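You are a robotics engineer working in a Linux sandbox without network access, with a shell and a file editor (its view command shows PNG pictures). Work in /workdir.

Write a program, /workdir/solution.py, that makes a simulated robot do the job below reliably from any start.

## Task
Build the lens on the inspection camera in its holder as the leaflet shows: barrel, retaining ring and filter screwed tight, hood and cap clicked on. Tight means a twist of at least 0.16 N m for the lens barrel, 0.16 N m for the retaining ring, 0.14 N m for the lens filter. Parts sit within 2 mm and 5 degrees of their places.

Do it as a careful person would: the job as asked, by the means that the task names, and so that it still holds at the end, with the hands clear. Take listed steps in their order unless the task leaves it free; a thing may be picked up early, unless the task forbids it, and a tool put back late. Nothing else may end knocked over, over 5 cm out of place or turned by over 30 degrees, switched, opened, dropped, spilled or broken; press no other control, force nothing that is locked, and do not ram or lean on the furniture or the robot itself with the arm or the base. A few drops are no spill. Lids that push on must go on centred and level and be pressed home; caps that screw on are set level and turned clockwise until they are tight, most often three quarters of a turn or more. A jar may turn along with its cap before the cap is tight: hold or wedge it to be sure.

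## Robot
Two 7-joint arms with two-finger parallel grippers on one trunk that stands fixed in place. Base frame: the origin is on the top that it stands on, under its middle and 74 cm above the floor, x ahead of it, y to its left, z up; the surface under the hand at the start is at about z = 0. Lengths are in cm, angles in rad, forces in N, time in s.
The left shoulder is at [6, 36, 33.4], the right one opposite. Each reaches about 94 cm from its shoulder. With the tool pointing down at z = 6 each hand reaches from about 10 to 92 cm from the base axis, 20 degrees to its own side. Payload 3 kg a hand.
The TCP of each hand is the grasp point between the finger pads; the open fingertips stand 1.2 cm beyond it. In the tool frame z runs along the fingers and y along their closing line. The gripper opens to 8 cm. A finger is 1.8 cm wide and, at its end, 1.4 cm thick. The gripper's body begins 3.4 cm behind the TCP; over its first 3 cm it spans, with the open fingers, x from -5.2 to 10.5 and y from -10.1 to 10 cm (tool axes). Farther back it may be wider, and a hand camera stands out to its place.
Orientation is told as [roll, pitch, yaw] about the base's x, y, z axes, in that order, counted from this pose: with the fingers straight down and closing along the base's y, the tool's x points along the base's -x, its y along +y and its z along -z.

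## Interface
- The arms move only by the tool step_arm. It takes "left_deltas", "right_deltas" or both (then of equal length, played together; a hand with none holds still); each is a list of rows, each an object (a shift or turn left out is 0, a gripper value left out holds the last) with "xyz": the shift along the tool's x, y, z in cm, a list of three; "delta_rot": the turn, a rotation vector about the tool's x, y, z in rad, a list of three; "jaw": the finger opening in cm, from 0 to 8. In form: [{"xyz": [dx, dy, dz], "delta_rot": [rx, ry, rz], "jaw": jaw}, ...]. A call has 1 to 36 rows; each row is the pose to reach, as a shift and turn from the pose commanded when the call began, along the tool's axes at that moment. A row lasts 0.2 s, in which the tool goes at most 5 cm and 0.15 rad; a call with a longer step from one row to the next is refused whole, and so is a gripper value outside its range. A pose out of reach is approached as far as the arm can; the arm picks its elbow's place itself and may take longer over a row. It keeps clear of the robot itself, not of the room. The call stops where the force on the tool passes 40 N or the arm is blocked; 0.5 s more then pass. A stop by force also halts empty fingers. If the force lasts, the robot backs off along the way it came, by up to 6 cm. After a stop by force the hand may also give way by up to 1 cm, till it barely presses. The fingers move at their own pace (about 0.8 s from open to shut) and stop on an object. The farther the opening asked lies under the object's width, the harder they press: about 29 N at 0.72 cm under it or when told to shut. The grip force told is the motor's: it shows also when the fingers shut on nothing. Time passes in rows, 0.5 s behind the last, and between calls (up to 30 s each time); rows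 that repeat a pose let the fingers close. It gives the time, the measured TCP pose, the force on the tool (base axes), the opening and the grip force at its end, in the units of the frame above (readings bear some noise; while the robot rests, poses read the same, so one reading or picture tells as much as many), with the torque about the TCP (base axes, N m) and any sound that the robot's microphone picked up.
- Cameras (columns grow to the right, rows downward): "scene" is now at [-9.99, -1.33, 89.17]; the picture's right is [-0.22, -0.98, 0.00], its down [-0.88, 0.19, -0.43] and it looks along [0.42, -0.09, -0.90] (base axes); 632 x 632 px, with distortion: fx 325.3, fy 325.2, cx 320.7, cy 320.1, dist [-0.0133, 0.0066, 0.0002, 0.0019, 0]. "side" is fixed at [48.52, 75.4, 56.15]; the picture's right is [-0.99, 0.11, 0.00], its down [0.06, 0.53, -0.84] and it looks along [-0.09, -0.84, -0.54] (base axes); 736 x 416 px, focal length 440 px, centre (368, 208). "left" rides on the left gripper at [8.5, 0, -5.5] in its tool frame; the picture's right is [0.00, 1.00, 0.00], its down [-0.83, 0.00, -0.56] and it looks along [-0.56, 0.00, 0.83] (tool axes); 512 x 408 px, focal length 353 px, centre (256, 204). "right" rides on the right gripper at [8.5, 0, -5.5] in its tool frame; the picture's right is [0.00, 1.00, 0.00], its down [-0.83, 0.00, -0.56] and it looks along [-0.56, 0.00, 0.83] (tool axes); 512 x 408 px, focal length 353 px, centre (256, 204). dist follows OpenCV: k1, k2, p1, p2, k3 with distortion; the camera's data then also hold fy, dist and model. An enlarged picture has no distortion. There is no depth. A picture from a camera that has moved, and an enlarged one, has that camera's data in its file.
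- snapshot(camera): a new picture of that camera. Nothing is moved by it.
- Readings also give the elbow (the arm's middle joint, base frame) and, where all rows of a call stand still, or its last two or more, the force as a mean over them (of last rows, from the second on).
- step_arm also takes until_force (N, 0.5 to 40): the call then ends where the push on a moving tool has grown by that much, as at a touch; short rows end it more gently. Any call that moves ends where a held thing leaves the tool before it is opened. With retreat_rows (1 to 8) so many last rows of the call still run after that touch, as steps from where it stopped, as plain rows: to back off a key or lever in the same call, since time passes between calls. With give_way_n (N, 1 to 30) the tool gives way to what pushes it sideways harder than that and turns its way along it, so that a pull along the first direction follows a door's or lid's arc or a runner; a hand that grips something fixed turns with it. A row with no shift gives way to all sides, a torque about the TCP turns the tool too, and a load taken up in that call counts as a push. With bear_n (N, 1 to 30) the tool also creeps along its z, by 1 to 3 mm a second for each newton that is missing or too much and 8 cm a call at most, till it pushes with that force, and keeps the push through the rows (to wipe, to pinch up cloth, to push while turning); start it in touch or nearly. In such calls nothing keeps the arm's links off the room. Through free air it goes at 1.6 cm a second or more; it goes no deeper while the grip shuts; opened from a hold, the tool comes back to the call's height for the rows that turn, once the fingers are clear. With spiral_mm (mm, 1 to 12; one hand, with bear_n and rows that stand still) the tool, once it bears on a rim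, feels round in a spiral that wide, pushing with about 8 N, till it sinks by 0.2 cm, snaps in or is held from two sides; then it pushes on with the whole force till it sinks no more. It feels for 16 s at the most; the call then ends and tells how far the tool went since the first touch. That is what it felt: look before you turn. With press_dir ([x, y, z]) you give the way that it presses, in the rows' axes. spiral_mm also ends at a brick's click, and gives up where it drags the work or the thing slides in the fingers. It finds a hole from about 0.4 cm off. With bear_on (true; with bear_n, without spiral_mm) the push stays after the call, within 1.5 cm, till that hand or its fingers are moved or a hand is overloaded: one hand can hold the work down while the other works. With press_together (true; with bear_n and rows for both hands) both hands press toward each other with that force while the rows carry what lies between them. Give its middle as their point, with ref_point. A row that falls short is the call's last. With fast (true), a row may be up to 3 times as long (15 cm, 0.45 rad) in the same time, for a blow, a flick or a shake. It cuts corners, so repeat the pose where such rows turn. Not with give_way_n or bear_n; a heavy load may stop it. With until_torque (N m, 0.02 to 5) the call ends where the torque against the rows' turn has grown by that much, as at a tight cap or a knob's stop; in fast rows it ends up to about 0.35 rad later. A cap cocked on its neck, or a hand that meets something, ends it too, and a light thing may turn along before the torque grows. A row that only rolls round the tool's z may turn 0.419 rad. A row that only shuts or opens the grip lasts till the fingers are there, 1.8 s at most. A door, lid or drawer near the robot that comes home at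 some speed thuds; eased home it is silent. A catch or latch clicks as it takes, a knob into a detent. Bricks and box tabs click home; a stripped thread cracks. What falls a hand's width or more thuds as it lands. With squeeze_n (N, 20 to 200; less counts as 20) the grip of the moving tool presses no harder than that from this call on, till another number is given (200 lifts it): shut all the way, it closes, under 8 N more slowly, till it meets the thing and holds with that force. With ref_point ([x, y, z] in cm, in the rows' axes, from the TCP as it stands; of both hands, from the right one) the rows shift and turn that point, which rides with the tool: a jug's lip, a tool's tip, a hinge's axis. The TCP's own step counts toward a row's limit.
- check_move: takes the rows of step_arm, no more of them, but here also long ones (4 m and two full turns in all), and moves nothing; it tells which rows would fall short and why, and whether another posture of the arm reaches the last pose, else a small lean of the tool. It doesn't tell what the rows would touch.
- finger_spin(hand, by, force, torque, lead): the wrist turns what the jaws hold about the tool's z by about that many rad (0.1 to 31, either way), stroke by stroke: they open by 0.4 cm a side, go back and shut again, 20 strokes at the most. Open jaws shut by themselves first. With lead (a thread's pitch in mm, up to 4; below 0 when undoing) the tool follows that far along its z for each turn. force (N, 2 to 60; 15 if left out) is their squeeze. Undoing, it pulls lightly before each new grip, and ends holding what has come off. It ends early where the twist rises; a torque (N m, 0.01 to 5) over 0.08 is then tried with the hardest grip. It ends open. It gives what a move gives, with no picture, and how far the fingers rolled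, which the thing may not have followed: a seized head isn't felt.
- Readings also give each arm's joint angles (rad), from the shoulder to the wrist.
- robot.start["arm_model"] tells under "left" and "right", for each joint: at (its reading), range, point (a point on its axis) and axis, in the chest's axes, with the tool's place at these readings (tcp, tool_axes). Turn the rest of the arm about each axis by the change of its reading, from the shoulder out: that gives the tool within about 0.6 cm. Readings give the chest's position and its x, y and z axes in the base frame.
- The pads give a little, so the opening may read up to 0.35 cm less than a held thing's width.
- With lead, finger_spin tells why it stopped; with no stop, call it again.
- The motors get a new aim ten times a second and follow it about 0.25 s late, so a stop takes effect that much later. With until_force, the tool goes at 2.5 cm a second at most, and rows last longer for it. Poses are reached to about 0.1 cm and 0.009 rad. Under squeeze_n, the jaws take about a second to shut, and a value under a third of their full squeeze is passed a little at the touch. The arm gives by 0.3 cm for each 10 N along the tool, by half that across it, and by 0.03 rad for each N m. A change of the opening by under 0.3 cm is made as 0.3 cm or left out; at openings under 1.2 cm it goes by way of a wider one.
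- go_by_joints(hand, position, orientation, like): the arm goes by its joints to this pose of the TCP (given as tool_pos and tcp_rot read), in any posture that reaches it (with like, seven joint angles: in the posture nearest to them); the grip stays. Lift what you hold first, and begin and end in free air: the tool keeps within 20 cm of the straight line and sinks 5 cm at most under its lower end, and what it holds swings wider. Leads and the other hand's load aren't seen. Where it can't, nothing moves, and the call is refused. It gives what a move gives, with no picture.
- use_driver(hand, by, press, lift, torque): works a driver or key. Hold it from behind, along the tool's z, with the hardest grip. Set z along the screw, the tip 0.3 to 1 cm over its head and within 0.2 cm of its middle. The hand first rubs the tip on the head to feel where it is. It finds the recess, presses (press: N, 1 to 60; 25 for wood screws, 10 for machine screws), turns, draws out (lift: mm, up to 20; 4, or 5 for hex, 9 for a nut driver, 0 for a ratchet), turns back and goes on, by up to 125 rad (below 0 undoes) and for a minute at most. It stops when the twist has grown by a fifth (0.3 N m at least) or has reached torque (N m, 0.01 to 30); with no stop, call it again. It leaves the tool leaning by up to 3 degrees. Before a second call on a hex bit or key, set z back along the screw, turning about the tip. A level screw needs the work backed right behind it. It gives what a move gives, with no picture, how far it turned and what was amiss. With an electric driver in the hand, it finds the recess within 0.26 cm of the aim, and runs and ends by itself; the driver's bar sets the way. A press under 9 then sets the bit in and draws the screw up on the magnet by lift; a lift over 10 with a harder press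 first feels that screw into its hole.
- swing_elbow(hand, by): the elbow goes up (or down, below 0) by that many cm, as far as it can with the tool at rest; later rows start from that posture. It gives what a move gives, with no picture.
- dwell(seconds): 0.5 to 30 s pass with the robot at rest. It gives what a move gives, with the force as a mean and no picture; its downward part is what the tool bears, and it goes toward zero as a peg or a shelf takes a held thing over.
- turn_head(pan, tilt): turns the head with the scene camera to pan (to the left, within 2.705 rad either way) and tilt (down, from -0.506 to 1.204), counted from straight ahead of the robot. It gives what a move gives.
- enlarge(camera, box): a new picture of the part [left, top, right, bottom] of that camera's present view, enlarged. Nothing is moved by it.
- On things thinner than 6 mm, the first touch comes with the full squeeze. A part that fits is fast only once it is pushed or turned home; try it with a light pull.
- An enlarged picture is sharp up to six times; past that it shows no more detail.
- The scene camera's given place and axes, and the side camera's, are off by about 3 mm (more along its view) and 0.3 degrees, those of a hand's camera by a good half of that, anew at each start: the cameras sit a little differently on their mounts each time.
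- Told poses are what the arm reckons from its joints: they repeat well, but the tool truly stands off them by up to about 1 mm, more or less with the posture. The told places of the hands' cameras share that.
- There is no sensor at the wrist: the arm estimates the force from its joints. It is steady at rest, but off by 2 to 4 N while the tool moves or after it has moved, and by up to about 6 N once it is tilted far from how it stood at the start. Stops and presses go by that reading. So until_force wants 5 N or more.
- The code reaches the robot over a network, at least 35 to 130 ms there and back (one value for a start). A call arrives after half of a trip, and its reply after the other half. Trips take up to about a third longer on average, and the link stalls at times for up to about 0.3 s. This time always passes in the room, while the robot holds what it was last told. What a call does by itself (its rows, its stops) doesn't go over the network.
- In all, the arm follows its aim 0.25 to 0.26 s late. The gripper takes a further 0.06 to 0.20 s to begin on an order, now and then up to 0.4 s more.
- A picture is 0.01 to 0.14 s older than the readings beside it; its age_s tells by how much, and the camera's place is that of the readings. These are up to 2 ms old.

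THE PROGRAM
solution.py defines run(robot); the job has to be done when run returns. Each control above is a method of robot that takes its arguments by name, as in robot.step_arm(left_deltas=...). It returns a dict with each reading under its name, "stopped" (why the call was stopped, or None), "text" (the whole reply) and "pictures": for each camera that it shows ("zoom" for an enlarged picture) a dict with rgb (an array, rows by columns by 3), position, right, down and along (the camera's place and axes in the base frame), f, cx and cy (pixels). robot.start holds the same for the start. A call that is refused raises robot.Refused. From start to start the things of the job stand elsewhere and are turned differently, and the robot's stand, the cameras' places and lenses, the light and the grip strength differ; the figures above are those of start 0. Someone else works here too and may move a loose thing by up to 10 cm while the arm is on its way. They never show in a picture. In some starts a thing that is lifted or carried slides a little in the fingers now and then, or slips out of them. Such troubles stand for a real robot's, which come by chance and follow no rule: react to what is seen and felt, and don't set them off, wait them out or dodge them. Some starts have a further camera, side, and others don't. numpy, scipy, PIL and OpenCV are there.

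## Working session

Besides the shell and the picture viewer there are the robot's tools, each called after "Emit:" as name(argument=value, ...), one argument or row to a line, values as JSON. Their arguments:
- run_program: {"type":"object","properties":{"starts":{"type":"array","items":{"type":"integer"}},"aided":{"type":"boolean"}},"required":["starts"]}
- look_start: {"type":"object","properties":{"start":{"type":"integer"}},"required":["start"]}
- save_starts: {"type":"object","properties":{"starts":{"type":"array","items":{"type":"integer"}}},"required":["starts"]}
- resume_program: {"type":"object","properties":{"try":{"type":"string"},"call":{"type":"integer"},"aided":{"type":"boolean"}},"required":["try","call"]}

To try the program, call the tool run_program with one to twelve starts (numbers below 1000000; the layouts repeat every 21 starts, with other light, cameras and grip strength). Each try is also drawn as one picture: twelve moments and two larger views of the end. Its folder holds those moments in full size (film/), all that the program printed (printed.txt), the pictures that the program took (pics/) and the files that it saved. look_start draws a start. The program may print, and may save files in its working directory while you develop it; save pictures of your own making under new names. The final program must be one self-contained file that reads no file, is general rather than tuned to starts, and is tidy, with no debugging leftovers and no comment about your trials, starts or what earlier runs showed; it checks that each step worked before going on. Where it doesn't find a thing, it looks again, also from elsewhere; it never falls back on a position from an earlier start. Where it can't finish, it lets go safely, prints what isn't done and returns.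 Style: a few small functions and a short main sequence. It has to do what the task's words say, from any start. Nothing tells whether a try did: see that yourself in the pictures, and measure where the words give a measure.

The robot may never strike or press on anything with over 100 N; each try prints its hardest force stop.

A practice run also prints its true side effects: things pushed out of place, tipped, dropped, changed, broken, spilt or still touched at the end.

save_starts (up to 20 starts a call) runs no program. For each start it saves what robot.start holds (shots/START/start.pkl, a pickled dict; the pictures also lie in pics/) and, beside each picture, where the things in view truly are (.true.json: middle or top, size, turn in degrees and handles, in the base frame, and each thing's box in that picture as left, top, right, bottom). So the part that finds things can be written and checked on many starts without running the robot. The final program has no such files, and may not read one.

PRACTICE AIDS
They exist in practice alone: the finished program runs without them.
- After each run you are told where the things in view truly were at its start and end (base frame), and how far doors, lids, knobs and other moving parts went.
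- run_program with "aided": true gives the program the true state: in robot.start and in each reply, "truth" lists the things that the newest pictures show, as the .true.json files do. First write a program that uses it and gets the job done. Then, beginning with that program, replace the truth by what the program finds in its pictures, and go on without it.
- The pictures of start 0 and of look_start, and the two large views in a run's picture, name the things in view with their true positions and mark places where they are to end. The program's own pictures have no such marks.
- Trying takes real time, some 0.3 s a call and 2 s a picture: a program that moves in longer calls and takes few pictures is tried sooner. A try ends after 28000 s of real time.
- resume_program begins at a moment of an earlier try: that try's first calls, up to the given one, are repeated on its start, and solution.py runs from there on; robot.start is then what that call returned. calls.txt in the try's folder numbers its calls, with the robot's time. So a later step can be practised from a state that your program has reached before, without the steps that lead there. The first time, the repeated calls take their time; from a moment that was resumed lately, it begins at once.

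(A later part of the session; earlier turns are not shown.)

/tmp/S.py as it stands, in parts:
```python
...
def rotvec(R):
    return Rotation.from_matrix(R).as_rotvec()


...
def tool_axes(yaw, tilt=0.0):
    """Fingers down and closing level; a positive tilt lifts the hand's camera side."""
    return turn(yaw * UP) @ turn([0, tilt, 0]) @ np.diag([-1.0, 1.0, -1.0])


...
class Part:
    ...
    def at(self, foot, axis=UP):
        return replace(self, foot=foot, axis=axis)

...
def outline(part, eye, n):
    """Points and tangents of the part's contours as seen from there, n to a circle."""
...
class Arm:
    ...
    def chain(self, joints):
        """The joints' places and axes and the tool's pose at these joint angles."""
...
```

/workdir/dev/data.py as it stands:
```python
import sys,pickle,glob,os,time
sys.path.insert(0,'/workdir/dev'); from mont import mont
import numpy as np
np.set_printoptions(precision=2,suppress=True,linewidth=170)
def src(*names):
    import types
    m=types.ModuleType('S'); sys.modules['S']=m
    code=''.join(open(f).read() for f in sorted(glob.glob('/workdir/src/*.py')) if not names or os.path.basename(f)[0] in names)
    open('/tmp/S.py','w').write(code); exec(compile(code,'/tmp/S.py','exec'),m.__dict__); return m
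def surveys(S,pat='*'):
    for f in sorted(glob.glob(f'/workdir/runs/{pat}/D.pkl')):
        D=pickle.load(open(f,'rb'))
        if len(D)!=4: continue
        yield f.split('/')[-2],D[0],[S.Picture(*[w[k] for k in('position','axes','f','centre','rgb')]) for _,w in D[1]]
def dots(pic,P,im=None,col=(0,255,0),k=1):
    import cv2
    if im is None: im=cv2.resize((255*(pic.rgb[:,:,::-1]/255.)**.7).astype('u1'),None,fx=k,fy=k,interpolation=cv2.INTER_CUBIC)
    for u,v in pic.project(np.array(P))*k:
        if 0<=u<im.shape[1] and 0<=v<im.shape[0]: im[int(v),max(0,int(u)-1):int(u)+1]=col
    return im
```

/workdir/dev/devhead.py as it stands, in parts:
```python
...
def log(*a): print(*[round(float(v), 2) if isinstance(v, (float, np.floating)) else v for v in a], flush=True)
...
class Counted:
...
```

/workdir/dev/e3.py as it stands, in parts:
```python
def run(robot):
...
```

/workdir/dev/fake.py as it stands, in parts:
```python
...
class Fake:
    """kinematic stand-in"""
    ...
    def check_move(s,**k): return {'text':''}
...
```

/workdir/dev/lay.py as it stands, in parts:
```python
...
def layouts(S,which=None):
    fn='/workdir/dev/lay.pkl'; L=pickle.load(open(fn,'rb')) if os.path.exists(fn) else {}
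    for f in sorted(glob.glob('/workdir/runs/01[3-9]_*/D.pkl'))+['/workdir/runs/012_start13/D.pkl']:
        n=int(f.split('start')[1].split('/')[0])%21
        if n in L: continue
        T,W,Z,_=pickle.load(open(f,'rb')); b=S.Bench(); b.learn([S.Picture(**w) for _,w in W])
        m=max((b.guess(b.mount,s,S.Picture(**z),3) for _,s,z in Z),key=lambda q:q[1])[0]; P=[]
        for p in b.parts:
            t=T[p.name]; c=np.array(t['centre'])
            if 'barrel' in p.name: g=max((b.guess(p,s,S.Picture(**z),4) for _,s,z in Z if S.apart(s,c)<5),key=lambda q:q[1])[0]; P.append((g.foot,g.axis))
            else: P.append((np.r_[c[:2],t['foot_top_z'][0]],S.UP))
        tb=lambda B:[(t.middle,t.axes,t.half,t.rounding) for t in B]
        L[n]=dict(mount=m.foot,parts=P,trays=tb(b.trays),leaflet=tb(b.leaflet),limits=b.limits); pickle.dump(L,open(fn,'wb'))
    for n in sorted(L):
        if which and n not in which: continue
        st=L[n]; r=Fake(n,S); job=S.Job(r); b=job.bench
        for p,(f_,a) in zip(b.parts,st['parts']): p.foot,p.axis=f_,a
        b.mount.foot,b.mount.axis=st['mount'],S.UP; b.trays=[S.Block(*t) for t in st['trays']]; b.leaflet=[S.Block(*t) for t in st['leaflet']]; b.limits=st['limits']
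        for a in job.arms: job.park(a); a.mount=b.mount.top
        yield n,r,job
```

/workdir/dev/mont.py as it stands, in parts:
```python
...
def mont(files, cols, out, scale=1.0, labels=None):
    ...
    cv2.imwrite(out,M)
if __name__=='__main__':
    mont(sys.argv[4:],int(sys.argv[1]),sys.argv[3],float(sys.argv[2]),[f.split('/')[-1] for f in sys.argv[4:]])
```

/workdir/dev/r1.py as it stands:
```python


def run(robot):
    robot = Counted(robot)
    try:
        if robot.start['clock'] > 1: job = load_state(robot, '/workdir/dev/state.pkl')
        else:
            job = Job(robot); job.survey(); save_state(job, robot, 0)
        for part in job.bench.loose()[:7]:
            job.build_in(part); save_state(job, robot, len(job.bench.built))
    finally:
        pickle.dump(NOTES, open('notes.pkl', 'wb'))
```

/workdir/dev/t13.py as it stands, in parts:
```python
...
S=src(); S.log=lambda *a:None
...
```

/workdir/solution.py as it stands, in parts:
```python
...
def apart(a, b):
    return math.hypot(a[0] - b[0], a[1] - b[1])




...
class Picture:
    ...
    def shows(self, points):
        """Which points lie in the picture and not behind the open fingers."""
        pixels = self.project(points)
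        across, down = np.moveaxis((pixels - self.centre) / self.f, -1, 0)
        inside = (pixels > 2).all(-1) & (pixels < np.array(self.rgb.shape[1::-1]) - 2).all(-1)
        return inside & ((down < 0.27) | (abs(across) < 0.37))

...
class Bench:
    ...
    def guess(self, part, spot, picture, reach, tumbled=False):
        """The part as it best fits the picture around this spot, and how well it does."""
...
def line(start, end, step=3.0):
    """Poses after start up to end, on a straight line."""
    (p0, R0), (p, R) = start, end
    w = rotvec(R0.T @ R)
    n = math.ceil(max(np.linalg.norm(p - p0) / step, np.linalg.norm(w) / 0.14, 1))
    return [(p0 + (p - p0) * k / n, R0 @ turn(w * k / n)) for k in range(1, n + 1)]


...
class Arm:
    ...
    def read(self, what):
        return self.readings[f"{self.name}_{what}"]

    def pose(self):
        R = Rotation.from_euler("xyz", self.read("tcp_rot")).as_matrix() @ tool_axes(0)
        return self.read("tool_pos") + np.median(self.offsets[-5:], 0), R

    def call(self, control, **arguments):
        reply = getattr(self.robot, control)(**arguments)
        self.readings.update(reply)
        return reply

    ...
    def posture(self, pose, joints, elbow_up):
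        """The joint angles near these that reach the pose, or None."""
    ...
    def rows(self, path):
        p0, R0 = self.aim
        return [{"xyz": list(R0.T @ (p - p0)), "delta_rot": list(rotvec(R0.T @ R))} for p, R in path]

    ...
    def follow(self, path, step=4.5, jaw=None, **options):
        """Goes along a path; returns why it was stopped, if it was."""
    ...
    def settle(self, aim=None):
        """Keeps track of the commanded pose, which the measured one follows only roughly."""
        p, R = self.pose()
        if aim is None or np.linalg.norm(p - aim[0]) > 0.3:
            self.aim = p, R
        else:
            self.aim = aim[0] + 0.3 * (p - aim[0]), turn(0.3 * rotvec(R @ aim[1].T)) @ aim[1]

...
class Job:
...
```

```bash
cd /workdir && python3 - <<'E'
import re
s=open('dev/lay.py').read()
s=s.replace("""if 'barrel' in p.name: g=max((b.guess(p,s,S.Picture(**z),4) for _,s,z in Z if S.apart(s,c)<5),key=lambda q:q[1])[0]; P.append((g.foot,g.axis))""",
"""if 'barrel' in p.name:
                G=[b.guess(p,s,S.Picture(**z),4) for _,s,z in Z if S.apart(s,c)<5] or [b.guess(p,c,S.Picture(**w),1) for _,w in W if S.Picture(**w).shows(c)]
                g=max(G,key=lambda q:q[1])[0]; P.append((g.foot,g.axis))""")
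open('dev/lay.py','w').write(s)
E
cat src/*.py dev/devhead.py dev/r1.py > solution.py; time python3 dev/t13.py
```

```text
    0 lens barrel [ 36.74 -46.33   3.05] 0 right [180.  15.] 6.199999999999999
0 iris ring [ 18.1 -42.    0.7] 0 {}
0 scale ring [ 25.5 -50.3   1.4] 0 {}
1 lens barrel [  8.74 -21.82   2.25] 0 {}
2 short spacer [18.  32.8  0.6] 14 {('r', -15, 'other'): 6, ('r', -15, 'link o4 b5'): 8}
    2 aperture stop [36.3  32.6   1.45] 60 left [350.   8.] 4.8
2 lens barrel [40.8  -7.22  3.05] 0 {}
    3 lens barrel [ 38.31 -29.56   3.05] 0 right [180.   0.] 6.199999999999999
    3 scale ring [  8.3 -20.7   0.6] 8 right [80. 40.] 6.1
    4 aperture stop [55.6  24.    0.65] 0 left [270. -15.] 4.8
    4 long spacer [ 7.8 11.   0.9] 41 right [ 0. 15.] 4.8
4 lens barrel [ 50.95 -30.58   2.25] 0 {}
4 dust cap [38.6   8.5   1.45] 0 {}
    5 long spacer [22.7 44.7  1.7] 0 left [90. 48.] 4.8
    5 lens barrel [ 35.61 -39.62   2.25] 3 right [0. 0.] 5.5
6 long spacer [19.6 43.6  0.9] 0 {}
    6 lens barrel [39.16 -6.62  3.05] 0 right [0. 0.] 6.199999999999999
    7 lens barrel [ 38.38 -51.11   2.25] 0 right [ 0. 46.] 6.199999999999999
7 scale ring [ 25.4 -47.3   0.6] 19 {('r', 40, 'hand'): 6, ('r', 30, 'link o8 b9'): 3, ('r', 48, 'hand'): 6, ('l', 30, 'link o2 b5'): 2, ('l', 40, 'ik-7'): 2}
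    7 lens filter [ 15.4 -26.1   0.7] 0 left [220. -15.] 6.16
    7 dust cap [8.4  9.4  0.65] 32 right [170. -15.] 6.74
    8 aperture stop [34.7  34.6   0.65] 60 left [0. 8.] 4.8
    8 third lens cell [ 9.4 14.1  0.7] 63 right [70.  8.] 4.8
8 lens barrel [ 14.82 -47.48   2.25] 2 {('r', 52, 'link o8 b9'): 2}
    8 iris ring [ 31.3 -34.7   1.5] 62 right [ 0. 15.] 6.199999999999999
9 short spacer [44.9 42.3  1.4] 0 {}
    9 second lens cell [17.7 42.2  0.8] 0 left [350.  48.] 4.8
9 lens barrel [ 28.9  -40.92   2.25] 8 {('l', 46, 'link o2 b9'): 2, ('l', 40, 'link o2 b9'): 2, ('l', 30, 'other'): 2, ('l', 52, 'link o2 b9'): 2}
    10 aperture stop [ 5.8  23.2   0.65] 3 left [300.  48.] 4.8
10 lens barrel [ 20.7  -48.15   2.25] 0 {}
    11 rear lens cell [30.1 39.6  0.7] 0 right [ 90. -15.] 4.8
11 second lens cell [24.6 34.5  1.6] 0 {}
    11 long spacer [ 5.  14.3  0.9] 53 right [60. 22.] 4.8
    11 lens barrel [ 39.76 -27.17   3.05] 0 right [180.   0.] 6.199999999999999
    11 lens filter [ 22.7 -37.4   0.7] 11 right [ 0. 40.] 6.16
    12 rear lens cell [33.6 34.5  1.5] 60 left [0. 8.] 4.8
    12 lens barrel [ 36.03 -29.29   3.05] 4 right [180.  30.] 5.5
    13 lens barrel [ 30.15 -22.35   3.05] 0 right [ 0. 46.] 6.199999999999999
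    13 lens filter [  8.4 -15.2   0.7] 66 right [50. 30.] 6.16
    14 short spacer [ 5.6 18.1  0.6] 31 left [310.  40.] 4.8
    14 lens barrel [ 15.66 -19.35   2.25] 0 left [0. 0.] 6.199999999999999
    14 iris ring [ 18.8 -44.1   0.7] 0 right [330.  40.] 5.5
    15 front lens cell [ 8.6 19.9  0.8] 16 left [280.  40.] 4.8
    15 lens barrel [ 17.54 -21.04   2.25] 0 left [0. 0.] 5.5
16 lens barrel [ 54.88 -30.03   2.25] 0 {}
    16 dust cap [33.7  46.9   1.45] 0 left [60. 40.] 6.74
    17 lens barrel [ 41.83 -41.54   3.05] 0 right [0. 0.] 6.199999999999999
    18 aperture stop [33.8  31.9   1.45] 60 left [350.   8.] 4.8
    18 lens barrel [14.43 -5.61  2.25] 2 left [0. 0.] 6.199999999999999
18 scale ring [39.1 -9.9  1.4] 0 {}
    18 focus ring [ 36.8 -30.6   2.6] 60 right [10.  8.] 6.220000000000001
18 retaining ring [40.4 -1.8  1. ] 0 {}
    19 lens barrel [ 37.65 -46.29   2.25] 0 right [180.   0.] 6.199999999999999
    20 short spacer [14.6 26.   0.6] 0 right [ 0. 40.] 4.8
    20 second lens cell [23.  36.4  0.8] 25 left [50. 48.] 4.8
    20 lens barrel [ 47.22 -41.87   2.25] 2 right [180.   0.] 6.199999999999999
    20 iris ring [ 23.4 -35.2   1.5] 28 right [340.  40.] 6.199999999999999
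real	4m39.179s
user	4m35.498s
sys	0m2.145s
```

Emit:
run_program(
  starts=[0],
)

```text
start 0: the program crashed; ended at 284 s after 251 calls; force stops 0; side effects: optic rear is still touched; picture: runs/016_start0/film.png
truly, at the start (base frame, cm): rear lens cell middle [48.9, 31.8, 0.7], turned 146.0 degrees; short spacer middle [45.3, -12.6, 0.6], turned -172.0 degrees; second lens cell middle [9.9, -10.2, 0.8], turned -55.0 degrees; aperture stop middle [38.8, -8.2, 0.7], turned -129.0 degrees; third lens cell middle [19.1, -12.1, 0.7], turned -47.0 degrees; long spacer middle [13.6, 6.1, 0.9], turned 151.0 degrees; front lens cell middle [28.0, 22.9, 1.6], turned 147.0 degrees; iris ring middle [18.1, -42.0, 0.7], turned -3.0 degrees; scale ring middle [25.5, -50.3, 1.4], turned -52.0 degrees; focus ring middle [39.0, -23.7, 2.6], turned 153.0 degrees; lens barrel middle [36.6, -46.7, 3.0], turned -155.0 degrees; retaining ring middle [17.7, -22.2, 1.0], turned -25.0 degrees; lens filter middle [29.7, -58.9, 0.7], turned -177.0 degrees; lens hood middle [48.9, -39.8, 1.3], turned 0.0 degrees; dust cap middle [32.4, 4.8, 1.5], turned 18.0 degrees; kit tray middle [32.0, -37.3, 0.9], turned -90.0 degrees
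truly, at the end (base frame, cm): rear lens cell middle [33.0, -17.3, 7.4], turned 93.0 degrees; short spacer middle [45.3, -12.6, 0.6], turned -172.0 degrees; second lens cell middle [9.9, -10.2, 0.8], turned -55.0 degrees; aperture stop middle [38.8, -8.2, 0.7], turned -129.0 degrees; third lens cell middle [19.1, -12.1, 0.7], turned -47.0 degrees; long spacer middle [13.6, 6.1, 0.9], turned 151.0 degrees; front lens cell middle [28.0, 22.9, 1.6], turned 147.0 degrees; iris ring middle [18.1, -42.0, 0.7], turned -3.0 degrees; scale ring middle [25.5, -50.3, 1.4], turned -52.0 degrees; focus ring middle [39.0, -23.7, 2.6], turned 153.0 degrees; lens barrel middle [36.6, -46.7, 3.0], turned -155.0 degrees; retaining ring middle [17.7, -22.2, 1.0], turned -25.0 degrees; lens filter middle [29.7, -58.9, 0.7], turned -177.0 degrees; lens hood middle [48.9, -39.8, 1.3], turned 0.0 degrees; dust cap middle [32.4, 4.8, 1.5], turned 18.0 degrees; inspection camera middle [30.8, -12.8, 3.0], turned -90.0 degrees
located 43 []
  [0] mount camera's mount 0.36
  [1] mount camera's mount 0.14
  [2] mount camera's mount 0.25
  [3] mount camera's mount 0.19
  [4] mount camera's mount 0.28
  [5] mount camera's mount 0.52
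camera [-0.01  0.19  0.1 ] [-2.45  1.35  1.02] [ 30.85 -12.78] [ 0.04  0.04 -0.3  -0.13  0.04  0.08  0.17  0.02  0.26 -0.03  0.01 -0.24 -0.02 -0.14 -0.02]
  [6] mount camera's mount 0.65
  [7] mount camera's mount 0.24
  [8] mount camera's mount 0.18
  [9] mount camera's mount 0.59
  [10] mount camera's mount 0.54
  [11] mount camera's mount 0.58
camera [ 0.08 -0.08 -0.19] [-0.48 -2.61  2.31] [ 30.8  -12.74] [-0.03  0.01 -0.06  0.11 -0.05 -0.45 -0.    0.05  0.36 -0.01  0.1   0.18  0.01 -0.12  0.17 -0.07 -0.01  0.06]
STATE 0 call 231 clock None
take rear lens cell left [-4.38  0.  ] 4.8 [48.72 31.82  1.6 ]
  [12] inspect rear lens cell 0.72 [ 0.24  0.02 -0.  ]
  gap 3.32 22.4 [-0.05 -0.02 -0.04]
  [13] held rear lens cell 0.78 [ 0.04 -0.   -0.03] [ 0.02 -0.85  0.01]
  [14] top camera's mount 0.1 [ 0.02 -0.01 -0.  ]
Traceback (most recent call last):
  File "solution.py", line 1160, in run
    job.build_in(part); save_state(job, robot, len(job.bench.built))
    ~~~~~~~~~~~~^^^^^^
  File "solution.py", line 1096, in build_in
    entry = self.bring(arm, part)
  File "solution.py", line 1072, in bring
    raise Trouble(f"the {highest.name} is not to be seen on top")
<run_path>.Trouble: the camera's mount is not to be seen on top
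```

```bash
cd /workdir && cat > dev/notes.py <<'E'
# usage: notes.py run idx... -> out/n.png
from data import *
import cv2
def load(S,run):
    N=pickle.load(open(glob.glob(f'/workdir/runs/{run}*/notes.pkl')[-1] if not run.endswith('.pkl') else run,'rb')); out=[]
    P={p.name:p for p in S.PARTS+[S.MOUNT]}
    for what,name,foot,axis,among,d,fit in N:
        d=dict(d); d['rgb']=cv2.imdecode(d['rgb'],1)
        p=S.replace(P[name],foot=foot,axis=axis,among=[P[n].at(f) for n,f in among])
        out.append((what,p,S.Picture(**d),fit))
    return out
def draw(S,p,pic,k=1,n=60):
    return dots(pic,S.outline(p,pic.position,n)[0],k=k)
if __name__=='__main__':
    S=src(); N=load(S,sys.argv[1]); sc=float(os.environ.get('SC',1)); cols=int(os.environ.get('COLS',3))
    I=[int(i) for i in sys.argv[2:]] or range(len(N))
    mont([draw(S,N[i][1],N[i][2]) if not os.environ.get('RAW') else dots(N[i][2],[N[i][1].top]) for i in I],cols,'/workdir/out/n.png',sc,[f'{i} {N[i][0]} {N[i][1].name} {N[i][3]:.2f}' for i in I])
E
python3 dev/notes.py 016_start0 0 1 3 6 7 8 12 13 14; python3 -c "
import cv2;print(cv2.imread('/workdir/out/n.png').shape)"
```

```text
(1224, 1536, 3)
```

View /workdir/out/n.png

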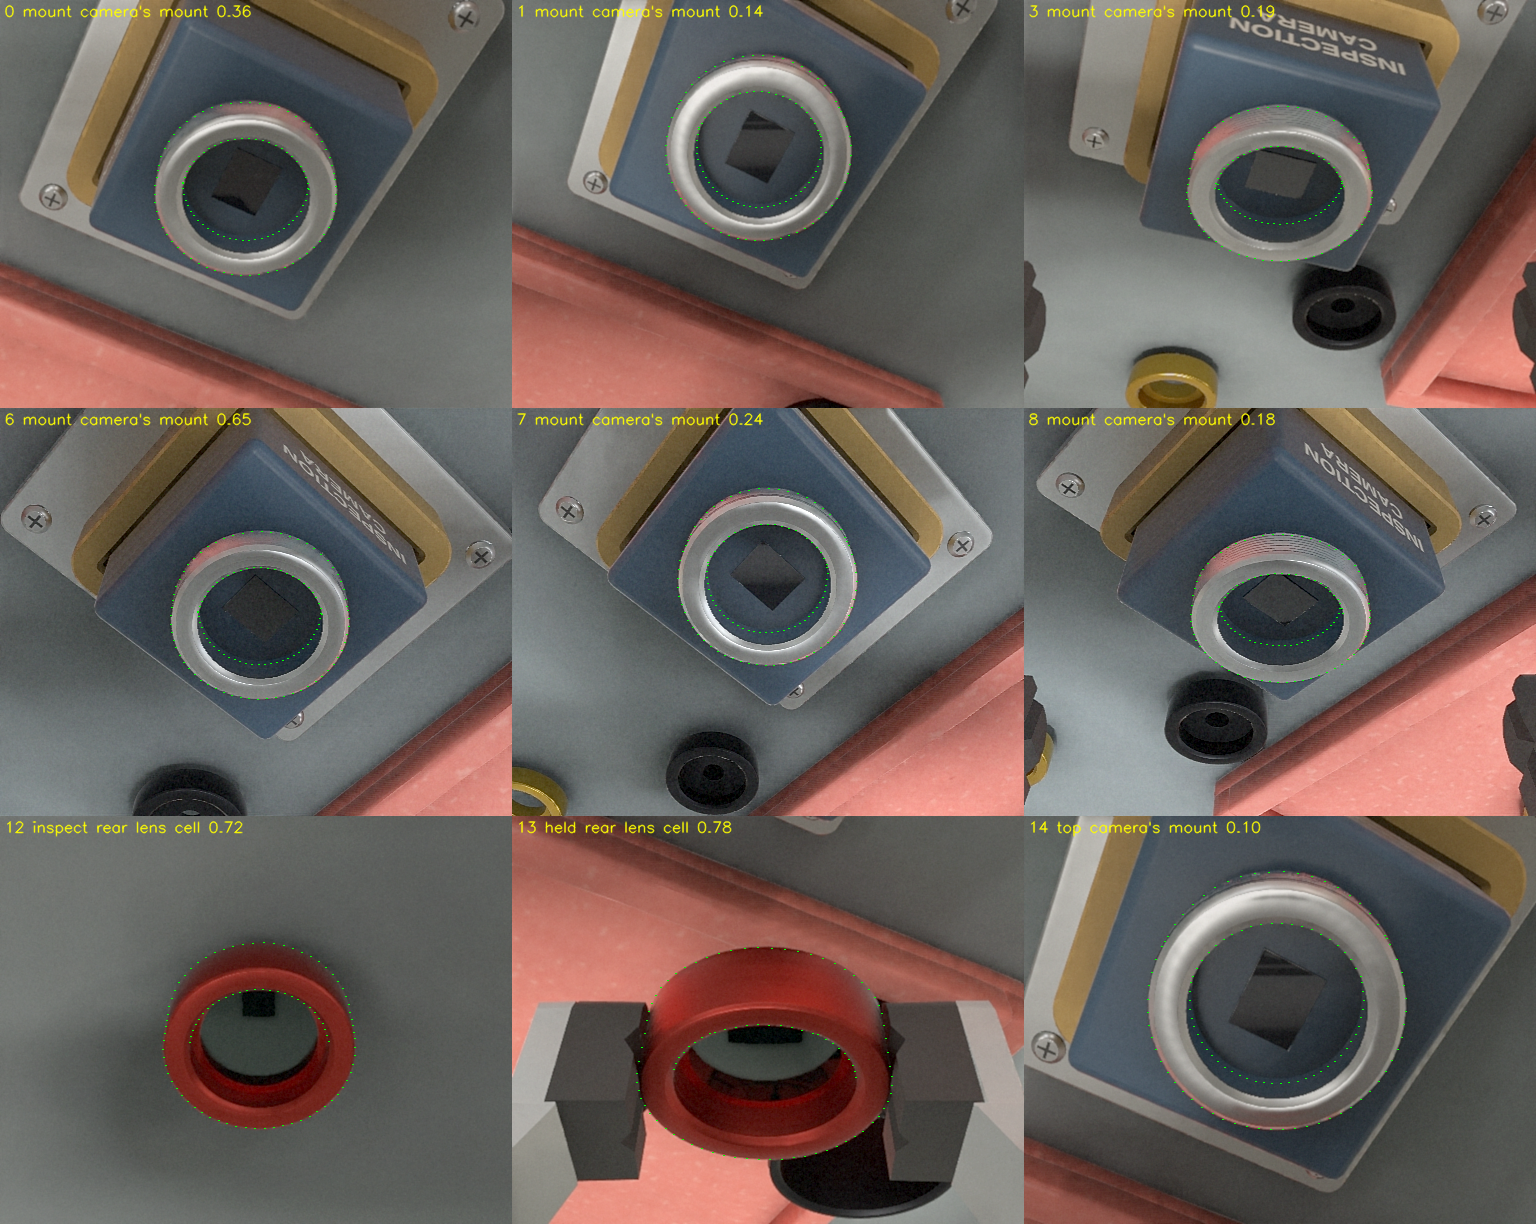

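```bash
cd /workdir && cat > dev/t16.py <<'E'
from fake import *
S=src(); S.log=lambda *a:None
r=Fake(0,S); a=r.arms['left']
print(a.model['range'].T, a.model['at']); print(a.model['axis'],a.model['point'])
def ik(a,pose,j,lock):
    free=np.arange(7)!=lock; p,R=pose; j=np.array(j,float)
    for _ in range(40):
        places,axes,tcp,tool=a.chain(j)
        e=np.r_[(p-tcp)/100,S.rotvec(R@tool.T)]
        if np.linalg.norm(e)<0.002: return j
        J=np.r_[np.cross(axes,tcp-places).T/100,axes.T]*free
        d=J.T@np.linalg.solve(J@J.T+1e-3*np.eye(6),e); j=j+d*min(1,0.5/abs(d).max())
        j=np.clip(j,a.model['range'][:,0]+.02,a.model['range'][:,1]-.02)
for z in (1.6,8,14):
  for rr in (13,16,20,24,28):
    print('z',z,'r',rr)
    for q5 in (0.8,1.4,2.0,2.4,2.75):
        out=None
        for tw in (0,1.5,-1.5,3):
            p=a.shoulder*[1,1,0]+[rr,0,z]; R=S.tool_axes(tw)
            for q1 in (0,.5,-.5):
                j=ik(a,(p,R),[q1,0,0,2.8,q5,0.,0],4)
                if j is not None: out=j; break
            if out is not None: break
        if out is not None: P=a.chain(out)[0]; print('    ',tw,out,'elbow',P[3]-a.shoulder*[1,1,0],'wrist',P[4]-a.shoulder*[1,1,0])
E
python3 dev/t16.py
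```

```text
[[-2.86 -1.73 -2.86  0.1  -2.86 -0.58 -3.65]
 [ 2.86  1.73  2.86  3.04  2.86  3.12  2.08]] [ 0.22  0.23  0.09  1.86 -0.02  1.05  0.32]
[[ 0.    0.   -1.  ]
 [ 0.22  0.98  0.  ]
 [-0.22  0.05 -0.97]
 [ 0.3   0.95 -0.02]
 [-0.82  0.27  0.5 ]
 [ 0.31  0.95  0.  ]
 [-0.    0.    1.  ]] [[ 6.   36.    0.  ]
 [ 6.   36.    0.  ]
 [13.11 34.42 30.75]
 [20.75 31.96 28.86]
 [56.37 20.46 16.96]
 [56.37 20.46 16.96]
 [64.74 17.72  6.27]]
z 1.6 r 13
     0 [ 0.46  0.29 -0.17  2.97  2.75  0.13 -2.46] elbow [15.7  -6.22 61.36] wrist [19.83 -5.54 22.31]
z 1.6 r 16
     0 [ 0.76  0.3  -0.33  2.96  2.4   0.14 -1.96] elbow [14.07 -9.71 61.23] wrist [19.42 -8.1  22.35]
     0 [ 0.28  0.3  -0.07  2.88  2.75  0.05 -2.53] elbow [16.75 -4.24 61.11] wrist [23.29 -4.92 22.39]
z 1.6 r 20
     0 [ 1.25  0.39 -0.72  2.96  2.    0.28 -1.45] elbow [ 10.76 -15.14  60.27] wrist [19.07 -8.72 22.42]
     0 [ 0.32  0.32 -0.02  2.83  2.4   0.01 -2.1 ] elbow [16.85 -5.46 60.84] wrist [24.51 -7.56 22.38]
     0 [ 0.12  0.34  0.04  2.77  2.75 -0.04 -2.59] elbow [18.14 -2.48 60.45] wrist [27.55 -4.51 22.37]
z 1.6 r 24
     0 [ 0.26  0.32  0.07  2.81  2.   -0.02 -1.67] elbow [17.13 -5.15 60.73] wrist [25.02 -8.73 22.42]
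     0 [ 0.04  0.37  0.19  2.7   2.4  -0.1  -2.19] elbow [18.89 -2.33 59.94] wrist [29.12 -7.16 22.33]
     0 [ 0.    0.39  0.12  2.64  2.75 -0.12 -2.64] elbow [19.54 -1.08 59.55] wrist [31.73 -4.21 22.34]
z 1.6 r 28
     0 [-0.13  0.3   0.33  2.95  0.8  -0.13 -0.61] elbow [17.06 -0.48 61.25] wrist [20.86 -5.07 22.43]
     0 [ 0.12  0.32  0.18  2.84  1.4  -0.06 -1.11] elbow [17.3  -3.58 60.87] wrist [24.21 -7.89 22.45]
     0 [-0.2   0.42  0.45  2.67  2.   -0.2  -1.79] elbow [20.11  0.43 59.13] wrist [29.86 -8.59 22.17]
     0 [-0.15  0.44  0.34  2.57  2.4  -0.21 -2.26] elbow [20.56  0.44 58.77] wrist [33.67 -6.73 22.45]
     0 [-0.07  0.44  0.18  2.52  2.75 -0.2  -2.67] elbow [20.97  0.09 58.44] wrist [35.86 -3.96 22.32]
z 8 r 13
z 8 r 16
     0 [-1.37  0.14  1.7   3.    2.4  -0.21 -2.08] elbow [ 8.7   1.77 64.83] wrist [20.4  -7.67 28.55]
     0 [-1.09  0.08  1.27  2.94  2.75 -0.19 -2.57] elbow [ 9.24  0.63 64.72] wrist [23.49 -4.73 28.52]
z 8 r 20
     0 [-1.21  0.33  1.53  2.97  2.   -0.37 -1.71] elbow [11.45  7.04 63.17] wrist [21.27 -8.73 28.56]
     0 [-0.99  0.19  1.24  2.88  2.4  -0.27 -2.17] elbow [11.29  2.94 63.91] wrist [25.02 -7.27 28.55]
     0 [-0.71  0.13  0.85  2.82  2.75 -0.26 -2.62] elbow [11.21  1.43 64.04] wrist [27.61 -4.34 28.82]
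z 8 r 24
     0 [-1.09  0.43  1.35  2.83  2.   -0.47 -1.81] elbow [14.    9.52 61.33] wrist [26.07 -8.56 28.62]
     0 [-0.83  0.27  1.04  2.75  2.4  -0.34 -2.24] elbow [13.59  4.3  62.79] wrist [29.46 -6.92 28.66]
     0 [-0.5   0.2   0.62  2.69  2.75 -0.31 -2.66] elbow [13.57  1.98 63.04] wrist [31.78 -4.07 28.77]
z 8 r 28
     0 [ 1.91  0.64 -1.49  2.95  1.4   0.65 -0.91] elbow [  1.22 -21.01  58.37] wrist [22.56 -6.93 28.56]
     0 [-0.75  0.35  0.94  2.62  2.4  -0.42 -2.29] elbow [15.72  5.63 61.47] wrist [33.82 -6.58 28.82]
     0 [-0.43  0.27  0.53  2.56  2.75 -0.37 -2.69] elbow [15.7   2.57 61.93] wrist [35.88 -3.82 28.84]
z 14 r 13
z 14 r 16
     0 [-2.34  0.3   2.52  2.95  2.75 -0.46 -2.59] elbow [ 1.44  5.4  65.58] wrist [23.48 -4.62 34.66]
z 14 r 20
     0 [-2.04  0.21  2.19  2.82  2.75 -0.47 -2.63] elbow [ 5.06  4.87 65.3 ] wrist [27.78 -4.33 34.6 ]
z 14 r 24
     0 [-1.56  0.18  1.69  2.7   2.75 -0.5  -2.66] elbow [ 8.26  4.73 64.64] wrist [31.92 -4.08 34.56]
z 14 r 28
     0 [ 2.1   1.28 -1.69  2.97  1.4   1.31 -0.87] elbow [ -8.07 -30.02  43.41] wrist [22.31 -6.72 34.68]
     0 [-1.12  0.21  1.24  2.57  2.75 -0.54 -2.69] elbow [10.99  4.83 63.77] wrist [35.92 -3.85 34.69]
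```

```bash
cd /workdir && cat > dev/e4.py <<'E'

def ik(a,pose,j,lock):
    free=np.arange(7)!=lock; p,R=pose; j=np.array(j,float)
    for _ in range(60):
        places,axes,tcp,tool=a.chain(j)
        e=np.r_[(p-tcp)/100,rotvec(R@tool.T)]
        if np.linalg.norm(e)<0.001: return j
        J=np.r_[np.cross(axes,tcp-places).T/100,axes.T]*free
        d=J.T@np.linalg.solve(J@J.T+1e-3*np.eye(6),e); j=j+d*min(1,0.5/abs(d).max())
        j=np.clip(j,a.model['range'][:,0]+.02,a.model['range'][:,1]-.02)
def run(robot):
    robot = Counted(robot); job=Job(robot); a=job.arms[0]
    def show(w): log(w, 'p',a.pose()[0], 'rot',np.array(a.read('tcp_rot')),'j', np.array(a.read('joint angles')), 'f',np.array(a.read('ft_force')), 'clock', robot.last.get('clock'))
    def jump(p,R,seed,lock):
        j=ik(a,(np.array(p,float),R),seed,lock); log('want',p,j)
        if j is None: return
        try:
            r=a.call('go_by_joints',hand='left',position=list(map(float,p)),orientation=list(Rotation.from_matrix(R@tool_axes(0).T).as_euler('xyz')),like=list(j)); a.settle(); show('  jump')
            return r
        except robot.Refused as e: log('  refused',str(e)[:300])
    def step(d):
        path=line(a.aim,(a.aim[0]+d,a.aim[1]),1); J=[np.array(a.read('joint angles'))]
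        for q in path: J.append(a.posture(q,J[-1],False) if J[-1] is not None else None)
        log('  check',robot.check_move(left_deltas=a.rows(path))['text'][:200].replace('\n',' '))
        a.follow(path); show(f'  step {d}'); log('      predicted',J[-1])
    show('start')
    r=jump([40,36,12],tool_axes(0),[0,0,0,2.5,0,.5,0],2); log(r['text'])
    jump([36,20,5],tool_axes(1),[0,0,0,2.5,0,.5,0],2)
    jump([40,36,12],tool_axes(0),[0,0,0,2.5,0,.5,0],2)
    jump([26,36,8],tool_axes(0),[0,0,0,2.8,2.5,0,-2.4],4)
    step(np.array([0,0,-5.])); step(np.array([-4,0,0.])); a.call('dwell',seconds=3); show('dwell'); step(np.array([0,0,4.]));step(np.array([0,0,-4.]))
    robot.snapshot(camera='side'); robot.snapshot(camera='scene')
    step(np.array([-3,0,0.])); step(np.array([6,0,5.]))
    jump([40,36,12],tool_axes(0),[0,0,0,2.5,0,.5,0],2)
    jump([22,36,6],tool_axes(3.1),[0,0,0,2.8,-2.6,0,0],4)
    step(np.array([0,0,-3.])); step(np.array([-3,0,0.]));robot.snapshot(camera='side'); robot.snapshot(camera='scene')
    step(np.array([3,0,4.]))
    jump([40,36,12],tool_axes(0),[0,0,0,2.5,0,.5,0],2)
    jump([40,40,2],tool_axes(0),[0,0,0,2.5,0,.5,0],2)
    jump([36,44,2],tool_axes(1),[0,0,0,2.5,0,.5,0],2)
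    jump([40,-10,20],tool_axes(-2),[0,0,0,2.5,0,.5,0],2)
E
cat src/*.py dev/devhead.py dev/e4.py > solution.py
```

```text
(no output)
```

Emit:
run_program(
  starts=[0],
  aided=true,
)

```text
start 0: the program ran to its end; ended at 50 s after 33 calls; force stops 0; side effects: none; picture: runs/017_start0/film.png
truly, at the start (base frame, cm): rear lens cell middle [48.9, 31.8, 0.7], turned 146.0 degrees; short spacer middle [45.3, -12.6, 0.6], turned -172.0 degrees; second lens cell middle [9.9, -10.2, 0.8], turned -55.0 degrees; aperture stop middle [38.8, -8.2, 0.7], turned -129.0 degrees; third lens cell middle [19.1, -12.1, 0.7], turned -47.0 degrees; long spacer middle [13.6, 6.1, 0.9], turned 151.0 degrees; front lens cell middle [28.0, 22.9, 1.6], turned 147.0 degrees; iris ring middle [18.1, -42.0, 0.7], turned -3.0 degrees; scale ring middle [25.5, -50.3, 1.4], turned -52.0 degrees; focus ring middle [39.0, -23.7, 2.6], turned 153.0 degrees; lens barrel middle [36.6, -46.7, 3.0], turned -155.0 degrees; retaining ring middle [17.7, -22.2, 1.0], turned -25.0 degrees; lens filter middle [29.7, -58.9, 0.7], turned -177.0 degrees; lens hood middle [48.9, -39.8, 1.3], turned 0.0 degrees; dust cap middle [32.4, 4.8, 1.5], turned 18.0 degrees; kit tray middle [32.0, -37.3, 0.9], turned -90.0 degrees
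truly, at the end (base frame, cm): rear lens cell middle [48.9, 31.8, 0.7], turned 146.0 degrees; short spacer middle [45.3, -12.6, 0.6], turned -172.0 degrees; second lens cell middle [9.9, -10.2, 0.8], turned -55.0 degrees; aperture stop middle [38.8, -8.2, 0.7], turned -129.0 degrees; third lens cell middle [19.1, -12.1, 0.7], turned -47.0 degrees; long spacer middle [13.6, 6.1, 0.9], turned 151.0 degrees; front lens cell middle [28.0, 22.9, 1.6], turned 147.0 degrees; iris ring middle [18.1, -42.0, 0.7], turned -3.0 degrees; scale ring middle [25.5, -50.3, 1.4], turned -52.0 degrees; focus ring middle [39.0, -23.7, 2.6], turned 153.0 degrees; lens barrel middle [36.6, -46.7, 3.0], turned -155.0 degrees; retaining ring middle [17.7, -22.2, 1.0], turned -25.0 degrees; lens filter middle [29.7, -58.9, 0.7], turned -177.0 degrees; lens hood middle [48.9, -39.8, 1.3], turned 0.0 degrees; dust cap middle [32.4, 4.8, 1.5], turned 18.0 degrees; inspection camera middle [30.8, -12.8, 3.0], turned -90.0 degrees
] rot [-0.  0. -0.] j [ 0.29  0.01 -0.28  3.01  0.05  0.12 -0.04] f [-0.2  1.   2.2] clock 18.8
      predicted None
  check every row is in reach
  step [-3.  0.  0.] p [33.03 36.02  6.95] rot [-0.  0. -0.] j [ 1.89  0.63 -1.43  2.96  1.46  0.63 -0.95] f [2.  1.1 1.3] clock 23.5
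      predicted None
  check every row is in reach
  step [6. 0. 5.] p [38.98 36.03 12.03] rot [-0.  0. -0.] j [ 1.92  0.71 -1.65  2.84  1.18  0.79 -0.79] f [ 1.2  0.4 -1.1] clock 25.9
      predicted [ 1.92  0.71 -1.64  2.84  1.18  0.79 -0.8 ]
want [40, 36, 12] [ 0.   -0.13  0.    2.92 -0.    0.36  0.  ]
  jump p [40.02 36.06 12.  ] rot [-0. -0.  0.] j [ 0.02 -0.13 -0.02  2.92  0.01  0.35 -0.01] f [ 0.8 -1.3 -0.2] clock 29.8
want [22, 36, 6] [ 0.26  0.11 -0.53  2.95 -2.6  -0.11 -0.84]
  jump p [21.98 35.96  5.98] rot [ 0.  -0.   3.1] j [ 0.29  0.11 -0.55  2.95 -2.61 -0.12 -0.83] f [ 2.7 -0.2  0.4] clock 34.1
  check every row is in reach
  step [ 0.  0. -3.] p [21.98 35.94  3.01] rot [ 0.  -0.   3.1] j [-0.43  0.23  0.09  2.95 -2.5   0.04 -1.03] f [0.9 1.  1.2] clock 35.6
      predicted [-0.37  0.23  0.06  2.93 -2.55  0.03 -0.95]
  check left hand would fall short: row 1, 2, 3 (row 1: the arm would meet the robot's body; short by 0.5 cm and 0.0 rad; no clear posture reaches the last pose from here; it does with the tool turned by [0.0
  step [-3.  0.  0.] p [21.59 35.97  3.01] rot [ 0.  -0.   3.1] j [-0.46  0.23  0.11  2.96 -2.52  0.04 -1.01] f [1.6 1.1 0.2] clock 36.6
      predicted [-0.56  0.21  0.2   3.01 -2.63  0.09 -0.92]
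  check every row is in reach
  step [3. 0. 4.] p [24.54 35.98  7.  ] rot [ 0.  -0.   3.1] j [ 0.6   0.14 -0.81  2.88 -2.62 -0.2  -0.77] f [0.  1.1 0. ] clock 39.0
      predicted [ 0.96  0.18 -1.28  2.95 -2.25 -0.22 -1.24]
want [40, 36, 12] [ 0.   -0.13  0.    2.92 -0.    0.36  0.  ]
  jump p [40.03 35.99 11.97] rot [ 0.   -0.01  0.  ] j [ 0.02 -0.13 -0.02  2.92 -0.02  0.35  0.02] f [1.6 1.1 0.3] clock 43.2
want [40, 40, 2] [-0.11  0.3   0.    2.84  0.03 -0.   -0.14]
  jump p [39.98 40.03  2.03] rot [-0.  0. -0.] j [-0.13  0.3   0.01  2.84  0.04 -0.   -0.15] f [ 0.5 -0.6  0.6] clock 44.8
want [36, 44, 2] [-0.26  0.28  0.    2.93 -0.01 -0.07  0.74]
  jump p [36.02 44.03  2.01] rot [-0. -0.  1.] j [-0.26  0.28  0.01  2.93  0.03 -0.07  0.72] f [ 1.6 -0.2  0.6] clock 46.8
want [40, -10, 20] [ 0.93  0.24  0.    2.12 -0.    0.78 -1.07]
  jump p [ 39.96 -10.04  19.92] rot [ 0.  0. -2.] j [ 0.89  0.24  0.05  2.12 -0.02  0.78 -1.05] f [ 2.   1.8 -0.2] clock 50.0
```

```bash
cd /workdir && head -50 runs/017_start0/printed.txt | cut -c1-330; ls runs/017_start0/pics
```

```text
start p [64.74 17.69 29.66] rot [0. 0. 0.] j [ 0.22  0.23  0.09  1.86 -0.02  1.05  0.32] f [0. 0. 0.] clock None
want [40, 36, 12] [ 0.   -0.13  0.    2.92 -0.    0.36  0.  ]
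  jump p [39.97 36.01 11.97] rot [ 0.01  0.   -0.  ] j [ 0.04 -0.13 -0.05  2.92 -0.03  0.35  0.02] f [1.  0.  1.3] clock 2.5
clock: 2.5
left_tool_pos: [39.97, 36.01, 11.97]
left_tcp_rot: [0.005, 0.0, -0.001]
left_ft_force: [1.0, 0.0, 1.3]
left_ft_torque: [0.01, -0.02, -0.08]
left_finger_gap: 8.0
left_grasp_force: 0.0
left_joint angles: [0.045, -0.131, -0.051, 2.916, -0.033, 0.354, 0.024]
left_elbow: [10.11, 36.19, 65.81]
right_tool_pos: [43.73, -37.42, 31.4]
right_tcp_rot: [-0.002, 0.002, 0.002]
right_ft_force: [0.0, 0.0, 0.0]
right_ft_torque: [-0.01, 0.0, 0.0]
right_finger_gap: 8.0
right_grasp_force: 0.0
right_joint angles: [-0.058, -0.506, 0.019, 2.625, 0.009, 1.025, -0.045]
right_elbow: [-2.09, -35.39, 65.01]
chest position: [-0.01, 0.02, 33.4]
chest axes: [[1.0, 0.0001, 0.0], [-0.0001, 1.0, 0.0], [0.0, 0.0, 1.0]]
head pan, tilt: [-0.216, 1.122]
want [36, 20, 5] [ 0.49  0.17  0.    2.88 -0.01  0.09  1.5 ]
  jump p [36.   19.99  5.  ] rot [-0.  0.  1.] j [ 0.51  0.17 -0.01  2.88  0.04  0.09  1.46] f [2.6 1.5 0.6] clock 5.3
want [40, 36, 12] [ 0.   -0.13  0.    2.92 -0.    0.36  0.  ]
  jump p [40.02 35.99 12.03] rot [-0.  0. -0.] j [ 0.03 -0.13 -0.03  2.91 -0.    0.36 -0.  ] f [ 0.9 -0.6 -0.8] clock 8.2
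want [26, 36, 8] [-0.92  0.17  1.14  2.86  2.5  -0.26 -2.3 ]
  refused it found no way there; nothing moved
  check every row is in reach
  step [ 0.  0. -5.] p [40.01 36.02  6.98] rot [-0.  0. -0.] j [ 0.03  0.08 -0.02  2.89  0.03  0.17 -0.02] f [0.8 1.6 0.9] clock 10.1
      predicted [ 0.03  0.08 -0.03  2.89  0.03  0.17 -0.03]
  check every row is in reach
  step [-4.  0.  0.] p [35.96 35.98  7.01] rot [-0.  0. -0.] j [ 0.03  0.01 -0.03  3.02  0.02  0.12 -0.02] f [1.8 1.4 0.7] clock 11.7
      predicted [ 0.03  0.01 -0.02  3.01  0.02  0.12 -0.02]
dwell p [35.98 35.98  7.01] rot [-0.  0. -0.] j [ 0.03  0.01 -0.02  3.01  0.02  0.12 -0.02] f [1.8 1.4 0.7] clock 15.4
  check every row is in reach
  step [0. 0. 4.] p [36.06 35.96 10.96] rot [-0.  0. -0.] j [ 0.21 -0.19 -0.26  3.03 -0.17  0.3   0.11] f [ 0.8  2.3 -0.5] clock 17.2
      predicted None
  check every row is in reach
  step [ 0.  0. -4.] p [36.   35.97  7.02] rot [-0.  0. -0.] j [ 0.29  0.01 -0.28  3.01  0.05  0.12 -0.04] f [-0.2  1.   2.2] clock 18.8
      predicted None
  check every row is in reach
  step [-3.  0.  0.] p [33.03 36.02  6.95] rot [-0.  0. -0.] j [ 1.89  0.63 -1.43  2.96  1.46  0.63 -0.95] f [2.  1.1 1.3] clock 23.5
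      predicted None
  check every row is in reach
  step [6. 0. 5.] p [38.98 36.03 12.03] rot [-0.  0. -0.] j [ 1.92  0.71 -1.65  2.84  1.18  0.79 -0.79] f [ 1.2  0.4 -1.1] clock 25.9
      predicted [ 1.92  0.71 -1.64  2.84  1.18  0.79 -0.8 ]
want [40, 36, 12] [ 0.   -0.13  0.    2.92 -0.    0.36  0.  ]
  jump p [40.02 36.06 12.  ] rot [-0. -0.  0.] j [ 0.02 -0.13 -0.02  2.92  0.01  0.35 -0.01] f [ 0.8 -1.3 -0.2] clock 29.8
000_left.json
000_left.png
000_right.json
000_right.png
000_scene.json
000_scene.png
000_side.json
000_side.png
017_side.json
017_side.png
018_scene.json
018_scene.png
031_side.json
031_side.png
032_scene.json
032_scene.png
```

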